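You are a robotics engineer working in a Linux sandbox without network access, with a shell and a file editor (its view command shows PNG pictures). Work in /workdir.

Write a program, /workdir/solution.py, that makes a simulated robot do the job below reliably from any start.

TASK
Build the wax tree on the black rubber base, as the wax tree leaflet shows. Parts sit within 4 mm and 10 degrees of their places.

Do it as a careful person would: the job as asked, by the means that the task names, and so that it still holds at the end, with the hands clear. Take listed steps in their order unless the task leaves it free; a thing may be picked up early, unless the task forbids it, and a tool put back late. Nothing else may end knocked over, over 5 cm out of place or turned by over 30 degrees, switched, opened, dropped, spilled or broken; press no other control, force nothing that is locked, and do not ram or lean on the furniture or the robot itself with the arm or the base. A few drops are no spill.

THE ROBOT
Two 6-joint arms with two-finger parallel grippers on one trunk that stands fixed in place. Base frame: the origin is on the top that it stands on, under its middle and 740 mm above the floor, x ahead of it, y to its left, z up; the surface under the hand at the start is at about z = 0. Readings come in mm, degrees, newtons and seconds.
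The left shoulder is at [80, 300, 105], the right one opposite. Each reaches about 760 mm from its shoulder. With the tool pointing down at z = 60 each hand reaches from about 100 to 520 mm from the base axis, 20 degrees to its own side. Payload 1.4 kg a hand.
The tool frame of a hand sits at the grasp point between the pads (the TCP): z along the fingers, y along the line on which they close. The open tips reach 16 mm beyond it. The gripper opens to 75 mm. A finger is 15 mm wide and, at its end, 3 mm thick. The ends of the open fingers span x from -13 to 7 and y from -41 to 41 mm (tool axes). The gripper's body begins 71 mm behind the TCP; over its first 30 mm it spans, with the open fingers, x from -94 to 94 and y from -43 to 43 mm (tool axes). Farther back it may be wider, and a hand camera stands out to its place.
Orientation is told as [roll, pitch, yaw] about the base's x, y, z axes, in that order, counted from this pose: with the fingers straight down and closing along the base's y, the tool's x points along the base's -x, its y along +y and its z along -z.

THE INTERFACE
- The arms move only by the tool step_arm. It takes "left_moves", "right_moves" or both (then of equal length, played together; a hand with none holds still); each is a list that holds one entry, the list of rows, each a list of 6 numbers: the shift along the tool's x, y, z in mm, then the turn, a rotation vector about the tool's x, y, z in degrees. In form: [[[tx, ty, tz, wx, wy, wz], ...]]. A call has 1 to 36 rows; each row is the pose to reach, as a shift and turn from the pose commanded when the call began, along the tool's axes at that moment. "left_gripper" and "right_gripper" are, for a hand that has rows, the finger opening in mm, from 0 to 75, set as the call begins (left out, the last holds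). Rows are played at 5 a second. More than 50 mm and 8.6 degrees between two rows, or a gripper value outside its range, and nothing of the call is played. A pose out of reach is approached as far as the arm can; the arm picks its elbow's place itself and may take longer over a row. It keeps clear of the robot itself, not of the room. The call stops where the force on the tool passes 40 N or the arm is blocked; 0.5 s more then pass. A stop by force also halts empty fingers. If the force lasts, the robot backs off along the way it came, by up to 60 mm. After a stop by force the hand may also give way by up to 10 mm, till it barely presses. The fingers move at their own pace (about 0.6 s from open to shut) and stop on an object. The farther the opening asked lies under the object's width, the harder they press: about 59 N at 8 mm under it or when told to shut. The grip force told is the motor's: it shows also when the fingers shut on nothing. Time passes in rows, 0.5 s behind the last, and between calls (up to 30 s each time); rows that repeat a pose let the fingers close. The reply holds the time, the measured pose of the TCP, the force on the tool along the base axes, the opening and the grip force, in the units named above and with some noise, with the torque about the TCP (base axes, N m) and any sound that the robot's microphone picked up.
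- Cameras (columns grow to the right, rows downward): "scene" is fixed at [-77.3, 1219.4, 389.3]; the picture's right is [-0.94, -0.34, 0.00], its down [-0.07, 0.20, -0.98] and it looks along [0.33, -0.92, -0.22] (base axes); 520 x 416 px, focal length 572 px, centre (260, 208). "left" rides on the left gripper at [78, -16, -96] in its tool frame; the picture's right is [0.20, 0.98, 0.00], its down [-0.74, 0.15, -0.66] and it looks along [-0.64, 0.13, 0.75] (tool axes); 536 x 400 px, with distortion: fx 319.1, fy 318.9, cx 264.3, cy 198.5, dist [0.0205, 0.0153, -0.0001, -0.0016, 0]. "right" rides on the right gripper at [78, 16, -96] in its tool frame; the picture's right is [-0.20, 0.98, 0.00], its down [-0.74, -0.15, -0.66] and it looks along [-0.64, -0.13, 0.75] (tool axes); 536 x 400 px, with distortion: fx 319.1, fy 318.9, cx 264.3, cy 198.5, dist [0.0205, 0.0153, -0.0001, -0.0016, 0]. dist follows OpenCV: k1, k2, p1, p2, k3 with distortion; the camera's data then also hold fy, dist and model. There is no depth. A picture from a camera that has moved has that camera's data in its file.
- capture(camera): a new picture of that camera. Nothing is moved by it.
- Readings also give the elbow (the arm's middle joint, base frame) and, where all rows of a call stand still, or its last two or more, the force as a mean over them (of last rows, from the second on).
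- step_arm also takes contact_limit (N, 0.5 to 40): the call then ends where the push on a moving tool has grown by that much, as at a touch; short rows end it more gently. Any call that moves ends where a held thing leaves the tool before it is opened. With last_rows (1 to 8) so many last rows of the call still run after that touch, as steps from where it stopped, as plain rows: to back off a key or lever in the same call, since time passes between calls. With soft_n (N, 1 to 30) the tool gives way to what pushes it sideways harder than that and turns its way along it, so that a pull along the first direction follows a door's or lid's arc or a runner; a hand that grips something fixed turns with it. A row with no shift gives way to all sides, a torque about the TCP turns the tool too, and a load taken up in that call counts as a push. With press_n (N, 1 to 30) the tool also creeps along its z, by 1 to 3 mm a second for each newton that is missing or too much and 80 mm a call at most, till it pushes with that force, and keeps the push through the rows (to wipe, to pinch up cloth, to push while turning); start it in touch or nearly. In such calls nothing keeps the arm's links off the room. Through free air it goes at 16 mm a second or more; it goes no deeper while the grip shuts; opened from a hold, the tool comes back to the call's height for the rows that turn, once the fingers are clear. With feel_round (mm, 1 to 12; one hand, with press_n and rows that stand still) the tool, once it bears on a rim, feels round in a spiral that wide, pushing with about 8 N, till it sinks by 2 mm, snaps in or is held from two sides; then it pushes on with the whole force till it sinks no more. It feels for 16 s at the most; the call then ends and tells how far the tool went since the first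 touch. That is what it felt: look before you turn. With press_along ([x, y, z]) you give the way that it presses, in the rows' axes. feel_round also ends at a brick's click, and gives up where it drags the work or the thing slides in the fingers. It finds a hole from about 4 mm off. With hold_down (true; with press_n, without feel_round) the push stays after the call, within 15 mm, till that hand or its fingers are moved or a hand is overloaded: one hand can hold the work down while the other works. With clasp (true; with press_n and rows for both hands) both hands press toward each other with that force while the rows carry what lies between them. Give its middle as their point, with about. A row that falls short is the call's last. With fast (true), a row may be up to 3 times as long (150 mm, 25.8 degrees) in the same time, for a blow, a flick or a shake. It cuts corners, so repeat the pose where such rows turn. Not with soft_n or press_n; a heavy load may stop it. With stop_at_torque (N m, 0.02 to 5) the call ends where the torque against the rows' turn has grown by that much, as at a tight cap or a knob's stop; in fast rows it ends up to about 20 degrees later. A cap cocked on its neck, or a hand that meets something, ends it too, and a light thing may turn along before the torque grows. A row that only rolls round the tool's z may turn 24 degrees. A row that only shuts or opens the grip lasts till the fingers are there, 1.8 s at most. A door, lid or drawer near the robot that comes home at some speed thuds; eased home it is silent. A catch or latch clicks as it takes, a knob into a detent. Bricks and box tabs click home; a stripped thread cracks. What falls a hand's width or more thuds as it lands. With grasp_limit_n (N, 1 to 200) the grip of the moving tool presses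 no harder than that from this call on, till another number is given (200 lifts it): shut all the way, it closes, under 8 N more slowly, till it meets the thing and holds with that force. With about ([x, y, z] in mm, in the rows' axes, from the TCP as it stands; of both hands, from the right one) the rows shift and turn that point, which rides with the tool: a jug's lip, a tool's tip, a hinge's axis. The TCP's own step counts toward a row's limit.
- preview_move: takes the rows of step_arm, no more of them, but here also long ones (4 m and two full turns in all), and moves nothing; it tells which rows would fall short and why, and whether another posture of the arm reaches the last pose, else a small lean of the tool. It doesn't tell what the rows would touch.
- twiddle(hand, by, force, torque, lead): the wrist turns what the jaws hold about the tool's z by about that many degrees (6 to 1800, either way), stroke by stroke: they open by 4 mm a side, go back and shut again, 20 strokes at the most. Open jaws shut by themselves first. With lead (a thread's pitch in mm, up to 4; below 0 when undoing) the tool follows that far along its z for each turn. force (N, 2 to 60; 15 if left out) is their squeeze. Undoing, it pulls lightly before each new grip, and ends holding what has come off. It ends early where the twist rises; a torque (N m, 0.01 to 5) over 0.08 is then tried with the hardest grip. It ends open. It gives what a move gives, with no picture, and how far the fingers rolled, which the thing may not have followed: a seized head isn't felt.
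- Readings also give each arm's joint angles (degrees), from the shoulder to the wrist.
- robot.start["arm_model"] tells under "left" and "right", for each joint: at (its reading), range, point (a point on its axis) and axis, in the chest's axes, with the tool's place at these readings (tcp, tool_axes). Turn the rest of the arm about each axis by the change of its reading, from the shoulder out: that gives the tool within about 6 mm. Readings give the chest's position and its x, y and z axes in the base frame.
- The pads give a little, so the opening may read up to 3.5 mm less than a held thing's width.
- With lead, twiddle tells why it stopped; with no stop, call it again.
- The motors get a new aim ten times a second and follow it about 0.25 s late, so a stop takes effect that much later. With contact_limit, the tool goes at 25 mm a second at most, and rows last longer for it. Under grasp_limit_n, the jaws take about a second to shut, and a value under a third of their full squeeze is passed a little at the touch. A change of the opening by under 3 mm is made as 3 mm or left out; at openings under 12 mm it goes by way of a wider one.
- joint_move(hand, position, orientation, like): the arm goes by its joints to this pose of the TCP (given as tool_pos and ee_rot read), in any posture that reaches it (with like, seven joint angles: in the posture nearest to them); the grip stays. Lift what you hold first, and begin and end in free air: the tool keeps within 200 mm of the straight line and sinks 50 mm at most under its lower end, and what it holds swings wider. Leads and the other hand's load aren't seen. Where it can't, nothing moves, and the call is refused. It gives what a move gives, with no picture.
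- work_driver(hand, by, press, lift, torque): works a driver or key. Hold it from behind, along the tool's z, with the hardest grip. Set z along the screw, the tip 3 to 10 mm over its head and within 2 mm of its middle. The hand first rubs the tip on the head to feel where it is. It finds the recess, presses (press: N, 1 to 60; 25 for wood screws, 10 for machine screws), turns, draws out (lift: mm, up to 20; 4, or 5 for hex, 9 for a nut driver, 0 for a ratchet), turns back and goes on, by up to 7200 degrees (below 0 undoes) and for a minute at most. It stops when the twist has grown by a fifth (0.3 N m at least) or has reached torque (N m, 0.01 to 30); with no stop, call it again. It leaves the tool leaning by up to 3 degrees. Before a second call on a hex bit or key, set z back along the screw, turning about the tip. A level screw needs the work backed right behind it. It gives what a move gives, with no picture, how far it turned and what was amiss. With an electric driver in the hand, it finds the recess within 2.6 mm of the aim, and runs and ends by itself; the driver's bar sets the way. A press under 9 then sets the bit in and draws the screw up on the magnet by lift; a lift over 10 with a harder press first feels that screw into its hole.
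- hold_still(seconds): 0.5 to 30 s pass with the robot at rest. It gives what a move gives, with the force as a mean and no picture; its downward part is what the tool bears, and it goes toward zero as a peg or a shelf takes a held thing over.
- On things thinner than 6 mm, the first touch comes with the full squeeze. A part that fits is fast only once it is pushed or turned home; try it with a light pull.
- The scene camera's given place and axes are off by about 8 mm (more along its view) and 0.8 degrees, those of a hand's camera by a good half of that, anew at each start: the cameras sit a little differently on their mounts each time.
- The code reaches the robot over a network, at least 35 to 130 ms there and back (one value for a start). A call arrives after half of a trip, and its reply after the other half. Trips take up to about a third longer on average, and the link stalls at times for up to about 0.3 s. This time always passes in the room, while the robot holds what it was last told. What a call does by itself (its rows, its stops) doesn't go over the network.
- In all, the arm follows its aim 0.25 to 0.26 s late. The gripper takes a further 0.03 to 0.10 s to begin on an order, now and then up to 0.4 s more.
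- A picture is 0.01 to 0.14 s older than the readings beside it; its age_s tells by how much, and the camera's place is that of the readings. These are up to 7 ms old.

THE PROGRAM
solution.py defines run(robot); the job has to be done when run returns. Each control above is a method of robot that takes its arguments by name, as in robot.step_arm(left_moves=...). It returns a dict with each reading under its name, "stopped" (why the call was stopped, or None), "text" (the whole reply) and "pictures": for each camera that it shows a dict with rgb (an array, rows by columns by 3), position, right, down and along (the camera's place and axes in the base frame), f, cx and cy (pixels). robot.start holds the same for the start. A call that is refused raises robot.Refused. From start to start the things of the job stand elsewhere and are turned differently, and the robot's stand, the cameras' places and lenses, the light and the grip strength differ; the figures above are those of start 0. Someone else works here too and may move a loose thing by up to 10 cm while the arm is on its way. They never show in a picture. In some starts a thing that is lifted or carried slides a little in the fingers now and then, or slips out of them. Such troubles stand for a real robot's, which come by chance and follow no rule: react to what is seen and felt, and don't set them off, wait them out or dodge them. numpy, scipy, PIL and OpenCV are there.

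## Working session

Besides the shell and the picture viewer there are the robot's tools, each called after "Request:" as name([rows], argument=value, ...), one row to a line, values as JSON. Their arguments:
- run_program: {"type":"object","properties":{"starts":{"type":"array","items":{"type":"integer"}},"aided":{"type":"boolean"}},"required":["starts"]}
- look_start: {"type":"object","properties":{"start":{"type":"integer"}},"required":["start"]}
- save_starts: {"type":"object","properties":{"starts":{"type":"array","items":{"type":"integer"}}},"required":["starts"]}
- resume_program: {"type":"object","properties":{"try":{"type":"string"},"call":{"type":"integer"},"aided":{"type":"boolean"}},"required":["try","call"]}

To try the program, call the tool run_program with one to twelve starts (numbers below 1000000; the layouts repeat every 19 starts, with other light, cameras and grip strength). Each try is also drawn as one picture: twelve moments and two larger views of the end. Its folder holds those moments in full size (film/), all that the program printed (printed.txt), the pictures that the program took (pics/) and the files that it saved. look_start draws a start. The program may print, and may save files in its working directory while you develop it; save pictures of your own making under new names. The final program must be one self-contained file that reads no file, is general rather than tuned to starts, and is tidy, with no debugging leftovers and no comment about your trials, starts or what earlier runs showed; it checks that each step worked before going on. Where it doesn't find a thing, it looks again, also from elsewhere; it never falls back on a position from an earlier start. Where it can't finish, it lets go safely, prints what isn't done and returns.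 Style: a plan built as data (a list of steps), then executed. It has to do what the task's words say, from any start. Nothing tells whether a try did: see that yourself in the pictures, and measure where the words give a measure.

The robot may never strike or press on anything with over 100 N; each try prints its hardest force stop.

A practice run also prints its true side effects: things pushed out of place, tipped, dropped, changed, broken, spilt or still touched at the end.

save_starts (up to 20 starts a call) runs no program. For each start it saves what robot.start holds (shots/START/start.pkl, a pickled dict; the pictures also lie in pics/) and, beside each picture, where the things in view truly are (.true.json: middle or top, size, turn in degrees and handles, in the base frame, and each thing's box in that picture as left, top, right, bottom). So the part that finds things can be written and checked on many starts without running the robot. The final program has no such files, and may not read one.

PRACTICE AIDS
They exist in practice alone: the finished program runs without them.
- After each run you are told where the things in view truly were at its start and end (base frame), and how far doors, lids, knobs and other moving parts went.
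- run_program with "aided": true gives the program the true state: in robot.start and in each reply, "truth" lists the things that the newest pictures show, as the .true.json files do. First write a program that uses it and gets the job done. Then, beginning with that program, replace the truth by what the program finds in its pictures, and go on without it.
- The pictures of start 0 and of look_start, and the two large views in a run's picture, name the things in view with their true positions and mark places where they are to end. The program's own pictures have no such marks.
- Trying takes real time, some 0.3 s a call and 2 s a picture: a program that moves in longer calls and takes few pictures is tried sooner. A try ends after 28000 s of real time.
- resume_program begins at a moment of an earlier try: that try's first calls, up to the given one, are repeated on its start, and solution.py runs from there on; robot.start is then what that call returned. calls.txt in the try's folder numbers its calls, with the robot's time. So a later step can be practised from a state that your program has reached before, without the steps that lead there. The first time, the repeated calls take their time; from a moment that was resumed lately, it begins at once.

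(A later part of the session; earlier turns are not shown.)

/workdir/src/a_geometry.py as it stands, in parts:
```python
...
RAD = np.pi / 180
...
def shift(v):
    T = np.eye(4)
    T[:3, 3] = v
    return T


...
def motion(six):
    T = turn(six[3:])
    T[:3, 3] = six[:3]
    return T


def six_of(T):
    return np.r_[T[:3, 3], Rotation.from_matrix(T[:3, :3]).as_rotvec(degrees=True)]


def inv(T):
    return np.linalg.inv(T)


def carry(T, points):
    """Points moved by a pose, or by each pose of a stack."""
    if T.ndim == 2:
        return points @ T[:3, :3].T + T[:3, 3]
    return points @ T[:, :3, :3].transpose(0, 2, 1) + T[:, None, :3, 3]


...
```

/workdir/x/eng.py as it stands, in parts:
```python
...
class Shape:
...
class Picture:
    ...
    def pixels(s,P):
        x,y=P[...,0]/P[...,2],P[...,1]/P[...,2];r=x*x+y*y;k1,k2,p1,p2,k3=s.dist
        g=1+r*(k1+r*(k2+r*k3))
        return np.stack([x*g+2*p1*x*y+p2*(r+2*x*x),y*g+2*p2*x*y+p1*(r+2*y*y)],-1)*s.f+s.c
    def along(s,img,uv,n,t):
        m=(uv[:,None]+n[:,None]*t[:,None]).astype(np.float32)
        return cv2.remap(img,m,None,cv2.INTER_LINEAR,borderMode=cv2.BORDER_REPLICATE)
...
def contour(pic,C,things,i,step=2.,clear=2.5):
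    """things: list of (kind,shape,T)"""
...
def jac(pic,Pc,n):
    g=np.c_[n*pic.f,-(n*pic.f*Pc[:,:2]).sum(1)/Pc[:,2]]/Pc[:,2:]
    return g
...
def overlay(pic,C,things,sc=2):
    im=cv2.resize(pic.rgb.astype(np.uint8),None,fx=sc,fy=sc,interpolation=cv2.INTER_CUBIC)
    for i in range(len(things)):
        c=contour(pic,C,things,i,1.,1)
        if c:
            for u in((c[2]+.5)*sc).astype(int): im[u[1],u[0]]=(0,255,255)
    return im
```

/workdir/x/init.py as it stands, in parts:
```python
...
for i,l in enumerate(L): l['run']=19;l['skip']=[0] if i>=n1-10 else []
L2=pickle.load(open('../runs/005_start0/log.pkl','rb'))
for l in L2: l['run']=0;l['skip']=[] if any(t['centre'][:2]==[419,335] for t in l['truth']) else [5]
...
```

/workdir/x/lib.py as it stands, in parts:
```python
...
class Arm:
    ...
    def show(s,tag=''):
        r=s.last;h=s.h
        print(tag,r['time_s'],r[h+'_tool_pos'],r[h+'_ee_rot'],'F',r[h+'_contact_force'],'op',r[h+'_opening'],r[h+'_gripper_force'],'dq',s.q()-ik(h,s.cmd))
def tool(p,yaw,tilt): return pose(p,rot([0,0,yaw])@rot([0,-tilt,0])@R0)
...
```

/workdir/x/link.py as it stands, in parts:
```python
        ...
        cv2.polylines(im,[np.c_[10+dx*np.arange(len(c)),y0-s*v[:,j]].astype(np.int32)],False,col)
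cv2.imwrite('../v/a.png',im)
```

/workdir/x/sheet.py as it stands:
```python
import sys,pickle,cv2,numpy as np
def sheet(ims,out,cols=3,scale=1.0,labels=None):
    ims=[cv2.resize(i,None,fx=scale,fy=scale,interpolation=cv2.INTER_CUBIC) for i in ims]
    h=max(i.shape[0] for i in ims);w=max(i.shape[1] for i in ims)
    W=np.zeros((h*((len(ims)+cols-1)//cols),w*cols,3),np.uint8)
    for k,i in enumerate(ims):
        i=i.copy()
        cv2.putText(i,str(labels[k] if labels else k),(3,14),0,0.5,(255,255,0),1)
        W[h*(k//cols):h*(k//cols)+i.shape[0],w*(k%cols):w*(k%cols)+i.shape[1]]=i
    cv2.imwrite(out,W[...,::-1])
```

View /workdir/v/a.png

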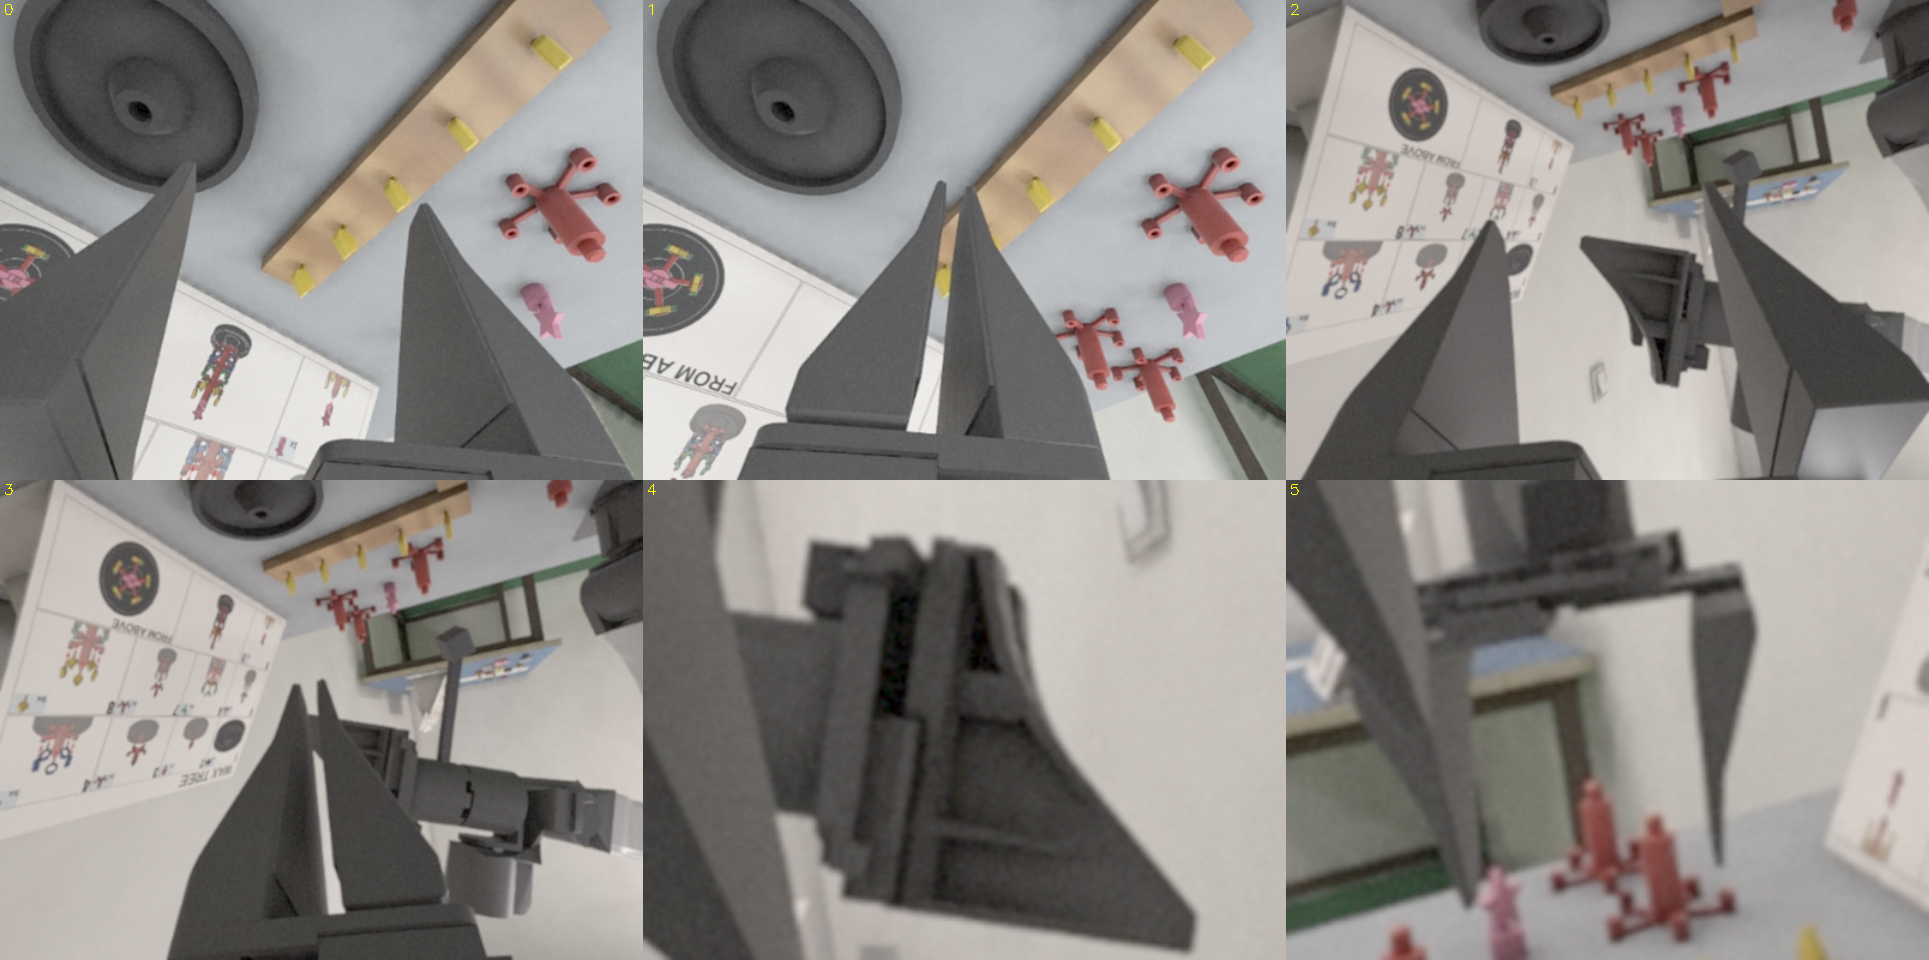

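```bash
cd /workdir/x; cat > fing.py <<'E'
from eng import *
import eng,lib
from sheet import sheet
arm=pickle.load(open('arm.pkl','rb'))
L=pickle.load(open('../runs/008_start19/log.pkl','rb'))
P={'xf':7,'xf2':7,'zt':16,'xb':-1,'t0':2,'tb':2,'z1':-8,'t1':6,'z2':-50,'t2':17,'zb':-42,'xb2':-52,'tb1':4,'tb2':10,'y0':0,'y2':0,'z3':-60,'t3':16}
P0=dict(P)
def finger(p,s):
    f=lambda z,a,b,zz:p[a]+(p[b]-p[a])*(p['zt']-z)/(p['zt']-p[zz])
    def sec(z,t,tb,zb=None,xb=None):
        zb=z if zb is None else zb
        xb=f(zb,'xb','xb2','zb') if xb is None else xb;xf=f(z,'xf','xf2','z2')
        return [(xf,f(z,'y0','y2','z2'),z),(xf,t,z),(xb,f(zb,'y0','y2','z2'),zb),(xb,tb,zb)]
    a,b,c,d=sec(p['zt'],p['t0'],p['tb']),sec(p['z1'],p['t1'],p['tb1']),sec(p['z2'],p['t2'],p['tb2'],p['zb']),sec(p['z3'],p['t3'],12,-60,-80)
    return [np.array(v,float)*[1,s,1] for v in(a+b,b+c,c+d)]
def dark(pic,uv,n,reach):
    t=np.arange(-reach-2,reach+2.1,.5);p=pic.along(pic.rgb,uv,n,t).mean(2);g=p[:,4:]-p[:,:-4];i=g.argmax(1);tm=t[2:-2]
    w=np.maximum(g,0)**3*(abs(tm-tm[i][:,None])<1.6)+1e-9
    return w@tm/w.sum(1),g.max(1)>22
views=[]
Mt={k:arm[k][0]@motion(arm[k][1][:6]) for k in arm};Mt0=dict(Mt)
def tooltrue(h,l):
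    x=arm[19,h][1];return motion(x[30:36])@lib.fk(h,lib.jq(h,l['read'])+x[6:12]+[0,.3,0,.3,0,0])
for i,l in enumerate(L):
    own=i%2==1 or i>=48;h=l['h']
    if own: views.append((l,(19,h),l['read'][h+'_opening']))
    else:
        k=('o',i//6);Mt[k]=Mt0[k]=inv(tooltrue('left',l))@tooltrue('right',l)@Mt[19,'right'];views.append((l,k,l['read']['left_opening']))
for l in pickle.load(open('../runs/005_start0/log.pkl','rb'))[::12]: views.append((l,(0,l['h']),74.9))
keys=list(Mt);n=len(P)+6*len(keys)
body=Shape([np.array(list(itertools.product((-94,9),(-56,56),(-58,-100))))])
for it,reach in enumerate((10,8,6,4,3,3,2,2)):
    S={s:Shape(finger(P,s)) for s in(1,-1)};D={s:np.stack([(np.vstack(finger({**P,a:P[a]+.01},s))-S[s].points)/.01 for a in P],2) for s in S}
    A=np.zeros((n,n));g=np.zeros(n);res={k:[] for k in keys};ims=[]
    for vi,(l,k,op) in enumerate(views):
        pic=Picture(l['pic']);pic.c-=[.3,.45];C=Mt[k];th=[('f',S[s],shift([0,s*op/2,0])) for s in S]+[('f',body,np.eye(4))]
        if k[0]=='o': th+=[('f',S[s],C@inv(Mt[19,'right'])@shift([0,s*37.5,0])) for s in S]
        for i,s in enumerate(S):
            sh=th[i][1];mid=sh.middle;sh.middle=np.zeros(3);r=sh.radius;sh.radius=130;c=contour(pic,C,th,i,2. if k[0]=='o' else 4);sh.middle=mid;sh.radius=r
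            if not c:continue
            Q,nn,uv,E,F=c;off,ok=dark(pic,uv,nn,reach);off+=.4;ok&=Q[:,2]>np.where(Q[:,0]>0,-56,-40)
            M=inv(C)@th[i][2];Pc=carry(M,Q);G=jac(pic,Pc,nn);Gb=G@M[:3,:3];dP=D[s][E[:,0]]*F[:,:,None]+D[s][E[:,1]]*(1-F[:,:,None])
            J=np.c_[(Gb[:,:,None]*dP).sum(1),-G,-np.cross(Pc,G)*RAD];w=ok/(1+(off/(reach/4))**2)/.6**2
            ix=np.r_[np.arange(len(P)),len(P)+6*keys.index(k)+np.arange(6)];A[np.ix_(ix,ix)]+=J.T@(J*w[:,None]);g[ix]+=J.T@(w*off);res[k]+=list(off[ok])
        if it==7 and vi in(19,52,46,6): ims.append((255*(overlay(pic,C,th)/255)**.6).astype(np.uint8))
    for j,a in enumerate(P): s=.05 if a=='y0' else 3;A[j,j]+=1/s**2;g[j]+=(P0[a]-P[a])/s**2
    for j,k in enumerate(keys):
        ix=len(P)+6*j+np.arange(6);s=np.array([.5]*3+[.1]*3)*(3 if k[0]=='o' else 1);A[ix,ix]+=1/s**2;g[ix]+=six_of(inv(Mt[k])@Mt0[k])/s**2
    d=np.linalg.solve(A,g)
    for j,a in enumerate(P):P[a]+=d[j]
    for j,k in enumerate(keys):Mt[k]=Mt[k]@motion(d[len(P)+6*j:][:6])
print({a:round(float(v),2) for a,v in P.items()})
for k in keys: print(k,six_of(inv(Mt0[k])@Mt[k]),len(res[k]),round(1.48*np.median(np.abs(res[k])),2))
sheet(ims,'../v/a.png',2,.8)
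E
python3 fing.py
```

```text
{'xf': 6.4, 'xf2': 6.38, 'zt': 14.79, 'xb': -5.99, 't0': 2.92, 'tb': 3.07, 'z1': -11.83, 't1': 7.63, 'z2': -52.33, 't2': 24.46, 'zb': -69.66, 'xb2': -82.61, 'tb1': 7.36, 'tb2': 32.03, 'y0': -0.36, 'y2': 2.84, 'z3': -55.01, 't3': 25.37}
(0, 'left') [ 0.23  0.11 -0.24  0.08 -0.12  0.04] 836 0.22
(0, 'right') [-0.2  -0.38  0.02  0.02  0.06 -0.03] 432 0.24
(19, 'left') [-0.14 -0.21 -0.07  0.07  0.03 -0.09] 3486 0.36
(19, 'right') [ 0.03 -0.3  -0.27  0.02  0.05  0.14] 676 0.43
('o', 0) [-0.15 -1.09 -0.48  0.38 -0.19  0.3 ] 166 0.38
('o', 1) [-0.32 -1.35 -3.35  0.2  -0.17 -0.03] 222 0.34
('o', 2) [ 0.02 -0.94 -0.72  0.31 -0.09  0.  ] 222 0.26
('o', 3) [-0.76 -1.12 -1.95  0.29 -0.18  0.08] 212 0.27
('o', 4) [-1.82 -1.16 -1.14  0.27 -0.09 -0.05] 196 0.25
('o', 5) [ 0.51  0.75 -3.6  -0.02 -0.32 -0.6 ] 251 0.41
('o', 6) [-0.15 -1.19  0.48  0.39 -0.25  0.32] 95 0.24
('o', 7) [ 0.73 -1.98 -0.08  0.23 -0.41 -0.01] 203 0.22
```

View /workdir/v/a.png

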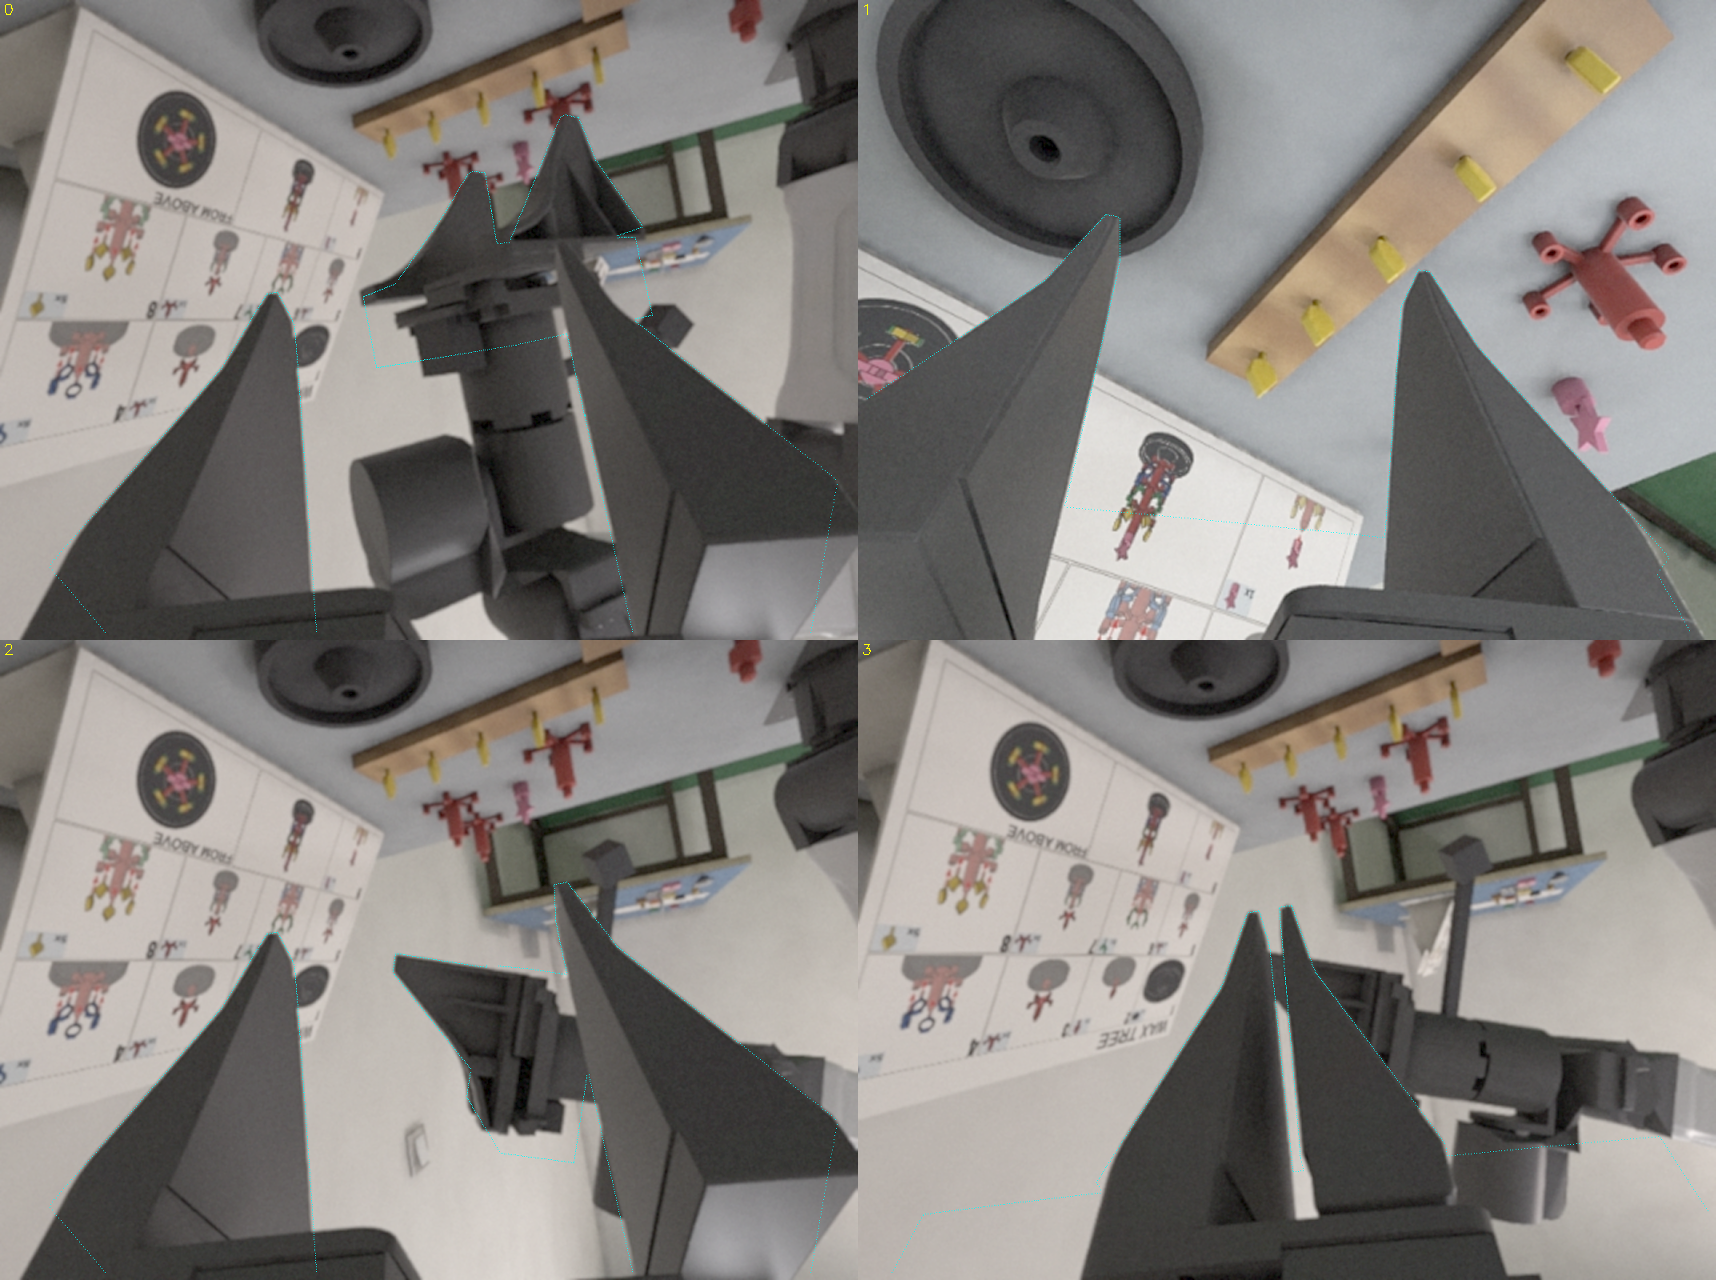

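```bash
cd /workdir/x; df -h /workdir | tail -1; cat > top.py <<'E'
from eng import *
from sheet import sheet
ims=[];S=(2,4,13,14,8,16)
for s in S:
    d=pickle.load(open(f'../shots/{s}/start.pkl','rb'));p=Picture(d['pictures']['scene'])
    xs,ys=np.meshgrid(np.arange(800,-100,-2.),np.arange(750,-700,-2.),indexing='ij')
    uv=p.pixels(carry(inv(p.told),np.stack([xs,ys,0*xs],-1))).astype(np.float32);im=cv2.remap(d['pictures']['scene']['rgb'],uv,None,cv2.INTER_CUBIC)
    for x in range(0,800,100):
        for y in range(-600,800,100): cv2.circle(im,((750-y)//2,(800-x)//2),2 if x in(0,500) or y==0 else 1,(0,255,255),-1)
    ims.append(im)
sheet(ims,'../v/a.png',2,1,S)
E
python3 top.py; cd ..; python3 -c "
import json,glob
seen=set()
for f in sorted(glob.glob('shots/*/pics/*.true.json')):
    for t in json.load(open(f))['things']:
        k=(f.split('/')[1],t['name'])
        if not any(w in t['name'] for w in('wheel','ring p','cresc','drop','button','rubber')) and k not in seen: seen.add(k);print(k,t['centre'],t['size'],t['yaw'],t['tilt'])
"
```

```text
/dev/vda        252G  2.0G   80G   3% /
('3', 'wax star pattern') [270.0, 8.0, 24.0] [32.0, 19.0, 47.0] -104.0 0
('3', 'pronged bar') [350.0, -374.0, 9.0] [231.0, 28.0, 18.0] 0.0 0
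('3', 'wide pattern board') [296.0, -244.0, 7.0] [100.0, 230.0, 14.0] -82.0 0
('3', 'narrow pattern board') [260.0, 85.0, 7.0] [44.0, 230.0, 14.0] -92.0 0
('3', 'wax tree leaflet') [599.0, -83.0, 133.0] [420.0, 193.0, 265.0] -88.0 0
('4', 'wax star pattern') [149.0, 180.0, 24.0] [32.0, 19.0, 47.0] -128.0 0
('4', 'copper hook') [238.0, -330.0, 38.0] [12.0, 35.0, 66.0] -90.0 3
```

View /workdir/v/a.png

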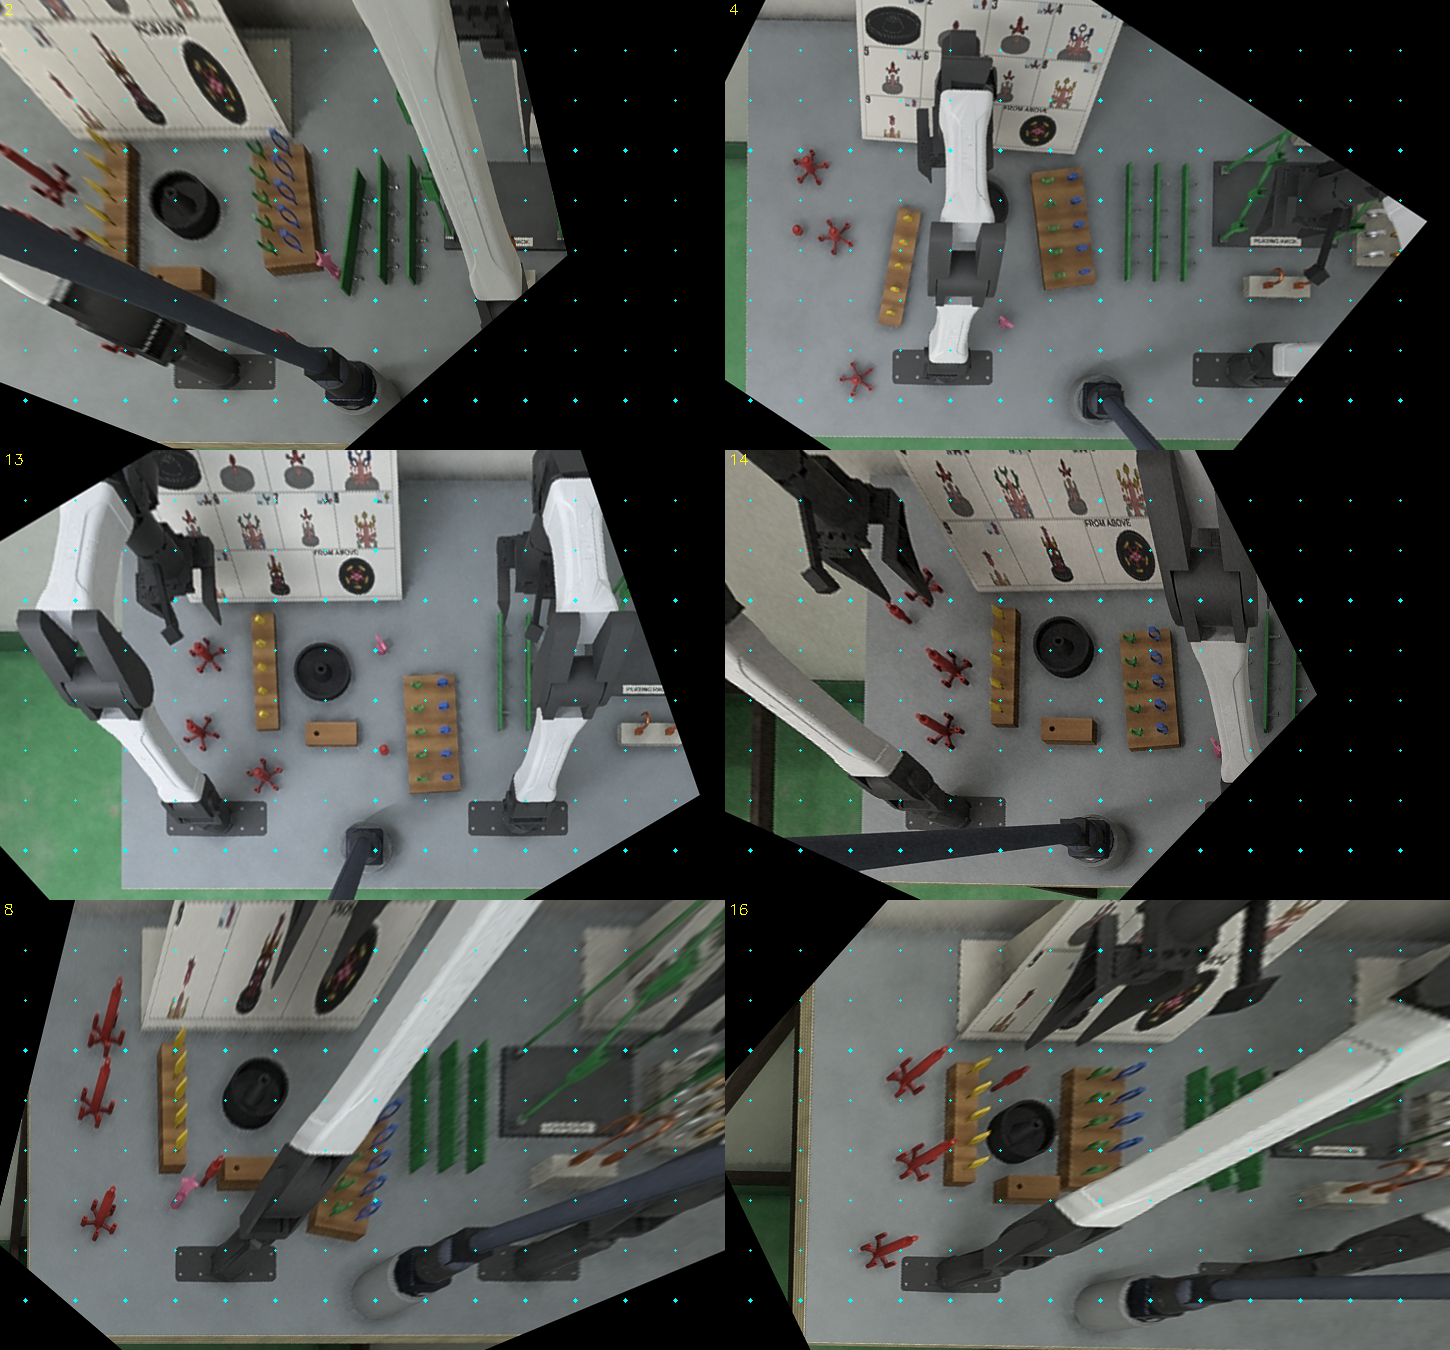

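```bash
cd /workdir && ls -la . x src runs && cat src/a_geometry.py && cat x/lib.py
```

```text
.:
total 40
drwxr-xr-x  9 agent agent 4096 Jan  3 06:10 .
drwxr-xr-x 22 root  root  4096 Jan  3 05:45 ..
drwxr-xr-x  2 agent agent 4096 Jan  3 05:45 pics
drwxr-xr-x 13 agent agent 4096 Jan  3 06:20 runs
drwxr-xr-x 21 agent agent 4096 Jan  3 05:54 shots
-rw-r--r--  1 agent agent 1268 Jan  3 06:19 solution.py
drwxr-xr-x  2 agent agent 4096 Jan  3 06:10 src
drwxr-xr-x  3 agent agent 4096 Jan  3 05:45 start0
drwxr-xr-x  2 agent agent 4096 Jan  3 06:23 v
drwxr-xr-x  3 agent agent 4096 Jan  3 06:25 x

runs:
total 52
drwxr-xr-x 13 agent agent 4096 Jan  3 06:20 .
drwxr-xr-x  9 agent agent 4096 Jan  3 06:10 ..
drwxr-xr-x  3 agent agent 4096 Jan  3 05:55 002_start0
drwxr-xr-x  4 agent agent 4096 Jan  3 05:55 003_start0
drwxr-xr-x  4 agent agent 4096 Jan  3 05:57 004_start0
drwxr-xr-x  4 agent agent 4096 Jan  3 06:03 005_start0
drwxr-xr-x  4 agent agent 4096 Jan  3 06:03 005_start19
drwxr-xr-x  4 agent agent 4096 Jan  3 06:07 006_start19
drwxr-xr-x  4 agent agent 4096 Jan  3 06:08 007_start19
drwxr-xr-x  4 agent agent 4096 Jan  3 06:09 008_start19
drwxr-xr-x  4 agent agent 4096 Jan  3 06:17 009_start19
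drwxr-xr-x  4 agent agent 4096 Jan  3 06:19 010_start5
drwxr-xr-x  4 agent agent 4096 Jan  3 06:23 011_start5

src:
total 12
drwxr-xr-x 2 agent agent 4096 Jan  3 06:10 .
drwxr-xr-x 9 agent agent 4096 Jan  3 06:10 ..
-rw-r--r-- 1 agent agent 1578 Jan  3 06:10 a_geometry.py

x:
total 287408
drwxr-xr-x 3 agent agent      4096 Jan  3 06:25 .
drwxr-xr-x 9 agent agent      4096 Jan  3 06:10 ..
drwxr-xr-x 2 agent agent      4096 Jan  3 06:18 __pycache__
-rw-r--r-- 1 agent agent    168604 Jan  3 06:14 arm.pkl
-rw-r--r-- 1 agent agent      1978 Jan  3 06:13 armfit.py
-rw-r--r-- 1 agent agent 146629037 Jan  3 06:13 ba.pkl
-rw-r--r-- 1 agent agent      3944 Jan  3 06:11 ba.py
-rw-r--r-- 1 agent agent      8776 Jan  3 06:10 eng.py
-rw-r--r-- 1 agent agent      3660 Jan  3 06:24 fing.py
-rw-r--r-- 1 agent agent       936 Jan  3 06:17 fr.py
-rw-r--r-- 1 agent agent      1241 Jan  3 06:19 fr2.py
-rw-r--r-- 1 agent agent 147411290 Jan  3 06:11 init.pkl
-rw-r--r-- 1 agent agent      2708 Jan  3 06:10 init.py
-rw-r--r-- 1 agent agent      4466 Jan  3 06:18 lib.py
-rw-r--r-- 1 agent agent      6273 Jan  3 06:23 link.pkl
-rw-r--r-- 1 agent agent      1805 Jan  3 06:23 link.py
-rw-r--r-- 1 agent agent       549 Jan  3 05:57 sheet.py
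-rw-r--r-- 1 agent agent       608 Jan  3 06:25 top.py
import itertools
from collections import namedtuple

import cv2
import numpy as np
from scipy.spatial import ConvexHull
from scipy.spatial.transform import Rotation

# ---------------------------------------------------------------- geometry (mm and degrees)

X, Y, Z = np.eye(3)
RAD = np.pi / 180
norm = np.linalg.norm


def unit(v):
    return v / np.maximum(norm(v, axis=-1, keepdims=True), 1e-9)


def wrap(angle, period=360):
    return (angle + period / 2) % period - period / 2


def heading(v):
    return np.arctan2(v[..., 1], v[..., 0]) / RAD


def shift(v):
    T = np.eye(4)
    T[:3, 3] = v
    return T


def turn(v):
    T = np.eye(4)
    T[:3, :3] = cv2.Rodrigues(np.asarray(v, float) * RAD)[0]
    return T


def motion(six):
    T = turn(six[3:])
    T[:3, 3] = six[:3]
    return T


def six_of(T):
    return np.r_[T[:3, 3], Rotation.from_matrix(T[:3, :3]).as_rotvec(degrees=True)]


def inv(T):
    return np.linalg.inv(T)


def carry(T, points):
    """Points moved by a pose, or by each pose of a stack."""
    if T.ndim == 2:
        return points @ T[:3, :3].T + T[:3, 3]
    return points @ T[:, :3, :3].transpose(0, 2, 1) + T[:, None, :3, 3]


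def adjoint(T):
    """Takes a small motion told in the frame T into the frame that T is told in."""
    R, (x, y, z) = T[:3, :3], T[:3, 3]
    A = np.zeros((6, 6))
    A[:3, :3] = A[3:, 3:] = R
    A[:3, 3:] = np.array([[0, -z, y], [z, 0, -x], [-y, x, 0]]) @ R * RAD
    return A


def lean(T):
    """Angle between a pose's z and the z of its frame."""
    return np.arccos(np.clip(T[2, 2], -1, 1)) / RAD
import numpy as np, pickle
from scipy.spatial.transform import Rotation as Ro
np.set_printoptions(precision=2,suppress=True,linewidth=200)
R0=np.diag([-1.,1,-1])
SG={'left':-1,'right':1}
def rot(v): return Ro.from_rotvec(v,degrees=True).as_matrix()
def rotvec(R): return Ro.from_matrix(R).as_rotvec(degrees=True)
def pose(p,R=np.eye(3)):
    T=np.eye(4);T[:3,:3]=R;T[:3,3]=p;return T
def rpy_pose(p,o): return pose(p,Ro.from_euler('xyz',o,degrees=True).as_matrix()@R0)
def rpy(T): return Ro.from_matrix(T[:3,:3]@R0).as_euler('xyz',degrees=True)
inv=np.linalg.inv
Z=np.array([0,0,1.])
def fk(h,q):
    az,q2,q3,q4,a5,a6=np.radians(q)
    rad=np.array([np.cos(az),np.sin(az),0]);n=np.cross(Z,rad)
    d=lambda a:np.sin(a)*rad+np.cos(a)*Z
    u=d(q2+q3+q4)
    W=np.array([60,-300*SG[h],105.05])+20*rad+264*d(q2)+252.24*d(q2+q3-np.radians(13.76))+74*u
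    z=np.cos(a5)*u+np.sin(a5)*n; x5=np.cross(n,u)
    x=np.cos(a6)*x5+np.sin(a6)*np.cross(z,x5)
    return pose(W+44*x+166.3*z,np.c_[x,np.cross(z,x),z])
def ik(h,T):
    x,z=T[:3,0],T[:3,2]
    W=T[:3,3]-44*x-166.3*z-np.array([60,-300*SG[h],105.05])
    az=np.arctan2(W[1],W[0]);rad=np.array([np.cos(az),np.sin(az),0]);n=np.cross(Z,rad)
    a5=np.arcsin(z@n);a4=np.arctan2(z@rad,z[2])%(2*np.pi);u=np.sin(a4)*rad+np.cos(a4)*Z
    x5=np.cross(n,u);a6=np.arctan2(x@np.cross(z,x5),x@x5)
    V=W-74*u;r=V@rad-20;L=np.hypot(r,V[2])
    c=(L*L-264**2-252.24**2)/(2*264*252.24)
    if abs(c)>1: return None
    e=np.arccos(c);q2=np.arctan2(r,V[2])-np.arctan2(252.24*np.sin(e),264+252.24*c)
    q3=e+np.radians(13.76)
    return np.degrees([az,q2,q3,a4-q2-q3,a5,a6])
def jq(h,r):
    a=r[h+'_joint angles'];s=SG[h]
    return np.array([s*a[0],a[1],a[3],a[4],-s*(a[5]-90),s*a[6]])
def ok(q): return q is not None and -88<q[1]<118 and 2<q[2]<175 and abs(q[3])<87.5 and abs(q[4])<88 and abs(q[5])<117
class Arm:
    def __init__(s,robot,h,log):
        s.r=robot;s.h=h;s.last=robot.start;s.log=log;s.cmd=None
    def meas(s): return rpy_pose(s.last[s.h+'_tool_pos'],s.last[s.h+'_ee_rot'])
    def q(s): return ik(s.h,s.meas())
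    def jm(s,T):
        s.last=s.r.joint_move(hand=s.h,position=list(T[:3,3]),orientation=list(rpy(T)));s.cmd=T
    def rows(s,Ts,grip=None,**k):
        rows=[]
        for T in Ts:
            D=inv(s.cmd)@T;rows.append([float(v) for v in np.r_[D[:3,3],rotvec(D[:3,:3])]])
        k[s.h+'_moves']=[rows]
        if grip is not None:k[s.h+'_gripper']=grip
        s.last=s.r.step_arm(**k);s.cmd=Ts[-1]
        ex={a:b for a,b in s.last.items() if not a.startswith(('left_','right_','chest','truth','pictures','text','time_s','left joints','right joints')) and b}
        if ex: print('   !!',ex)
        return s.last
    def lin(s,T,step=30,hold=0,**k):
        d=T[:3,3]-s.cmd[:3,3];w=rotvec(s.cmd[:3,:3].T@T[:3,:3])
        n=int(max(1,np.ceil(np.linalg.norm(d)/step),np.ceil(np.linalg.norm(w)/7)))
        Ts=[pose(s.cmd[:3,3]+d*i/n,s.cmd[:3,:3]@rot(w*i/n)) for i in range(1,n+1)]+[T]*hold
        for t in Ts:
            if not ok(ik(s.h,t)): print('WARN ik',t[:3,3],ik(s.h,t));break
        for i in range(0,len(Ts),36): s.rows(Ts[i:i+36],**k)
    def jlin(s,T,**k):
        a,b=ik(s.h,s.cmd),ik(s.h,T)
        if not ok(b): print('WARN ik',T[:3,3],b); return False
        n=int(max(1,np.ceil(np.linalg.norm(b-a)/4)))
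        Ts=[fk(s.h,a+(b-a)*i/n) for i in range(1,n+1)]
        for i in range(0,len(Ts),20): s.rows(Ts[i:i+20],**k)
        return True
    def cap(s,tag='',cam=None):
        r=s.r.capture(camera=cam or s.h);p=r['pictures'][cam or s.h]
        s.log.append(dict(tag=tag,h=s.h,pic=p,T=s.meas(),cmd=s.cmd,read={k:v for k,v in s.last.items() if k not in('pictures','truth')},truth=r.get('truth')))
        return s.log[-1]
    def show(s,tag=''):
        r=s.last;h=s.h
        print(tag,r['time_s'],r[h+'_tool_pos'],r[h+'_ee_rot'],'F',r[h+'_contact_force'],'op',r[h+'_opening'],r[h+'_gripper_force'],'dq',s.q()-ik(h,s.cmd))
def tool(p,yaw,tilt): return pose(p,rot([0,0,yaw])@rot([0,-tilt,0])@R0)
def camT(h):
    s=SG[h]
    r=np.array([-0.203*s,0.979,0]);a=np.array([-0.643,-0.133*s,0.754]);a/=np.linalg.norm(a);r-=a*(r@a);r/=np.linalg.norm(r)
    return pose([78.6,15.4*s,-96.05],np.c_[r,np.cross(a,r),a])
def six(T): return np.r_[T[:3,3],rotvec(T[:3,:3])]
def fuse(h,T,q):
    F=fk(h,q);J=np.array([six(inv(F)@fk(h,q+.01*e))/.01 for e in np.eye(6)]).T
    W=np.diag(1/np.array([.1]*3+[.04]*3)**2)
    return q+np.linalg.solve(J.T@W@J+np.eye(6)/.03**2,J.T@W@six(inv(F)@T))
```

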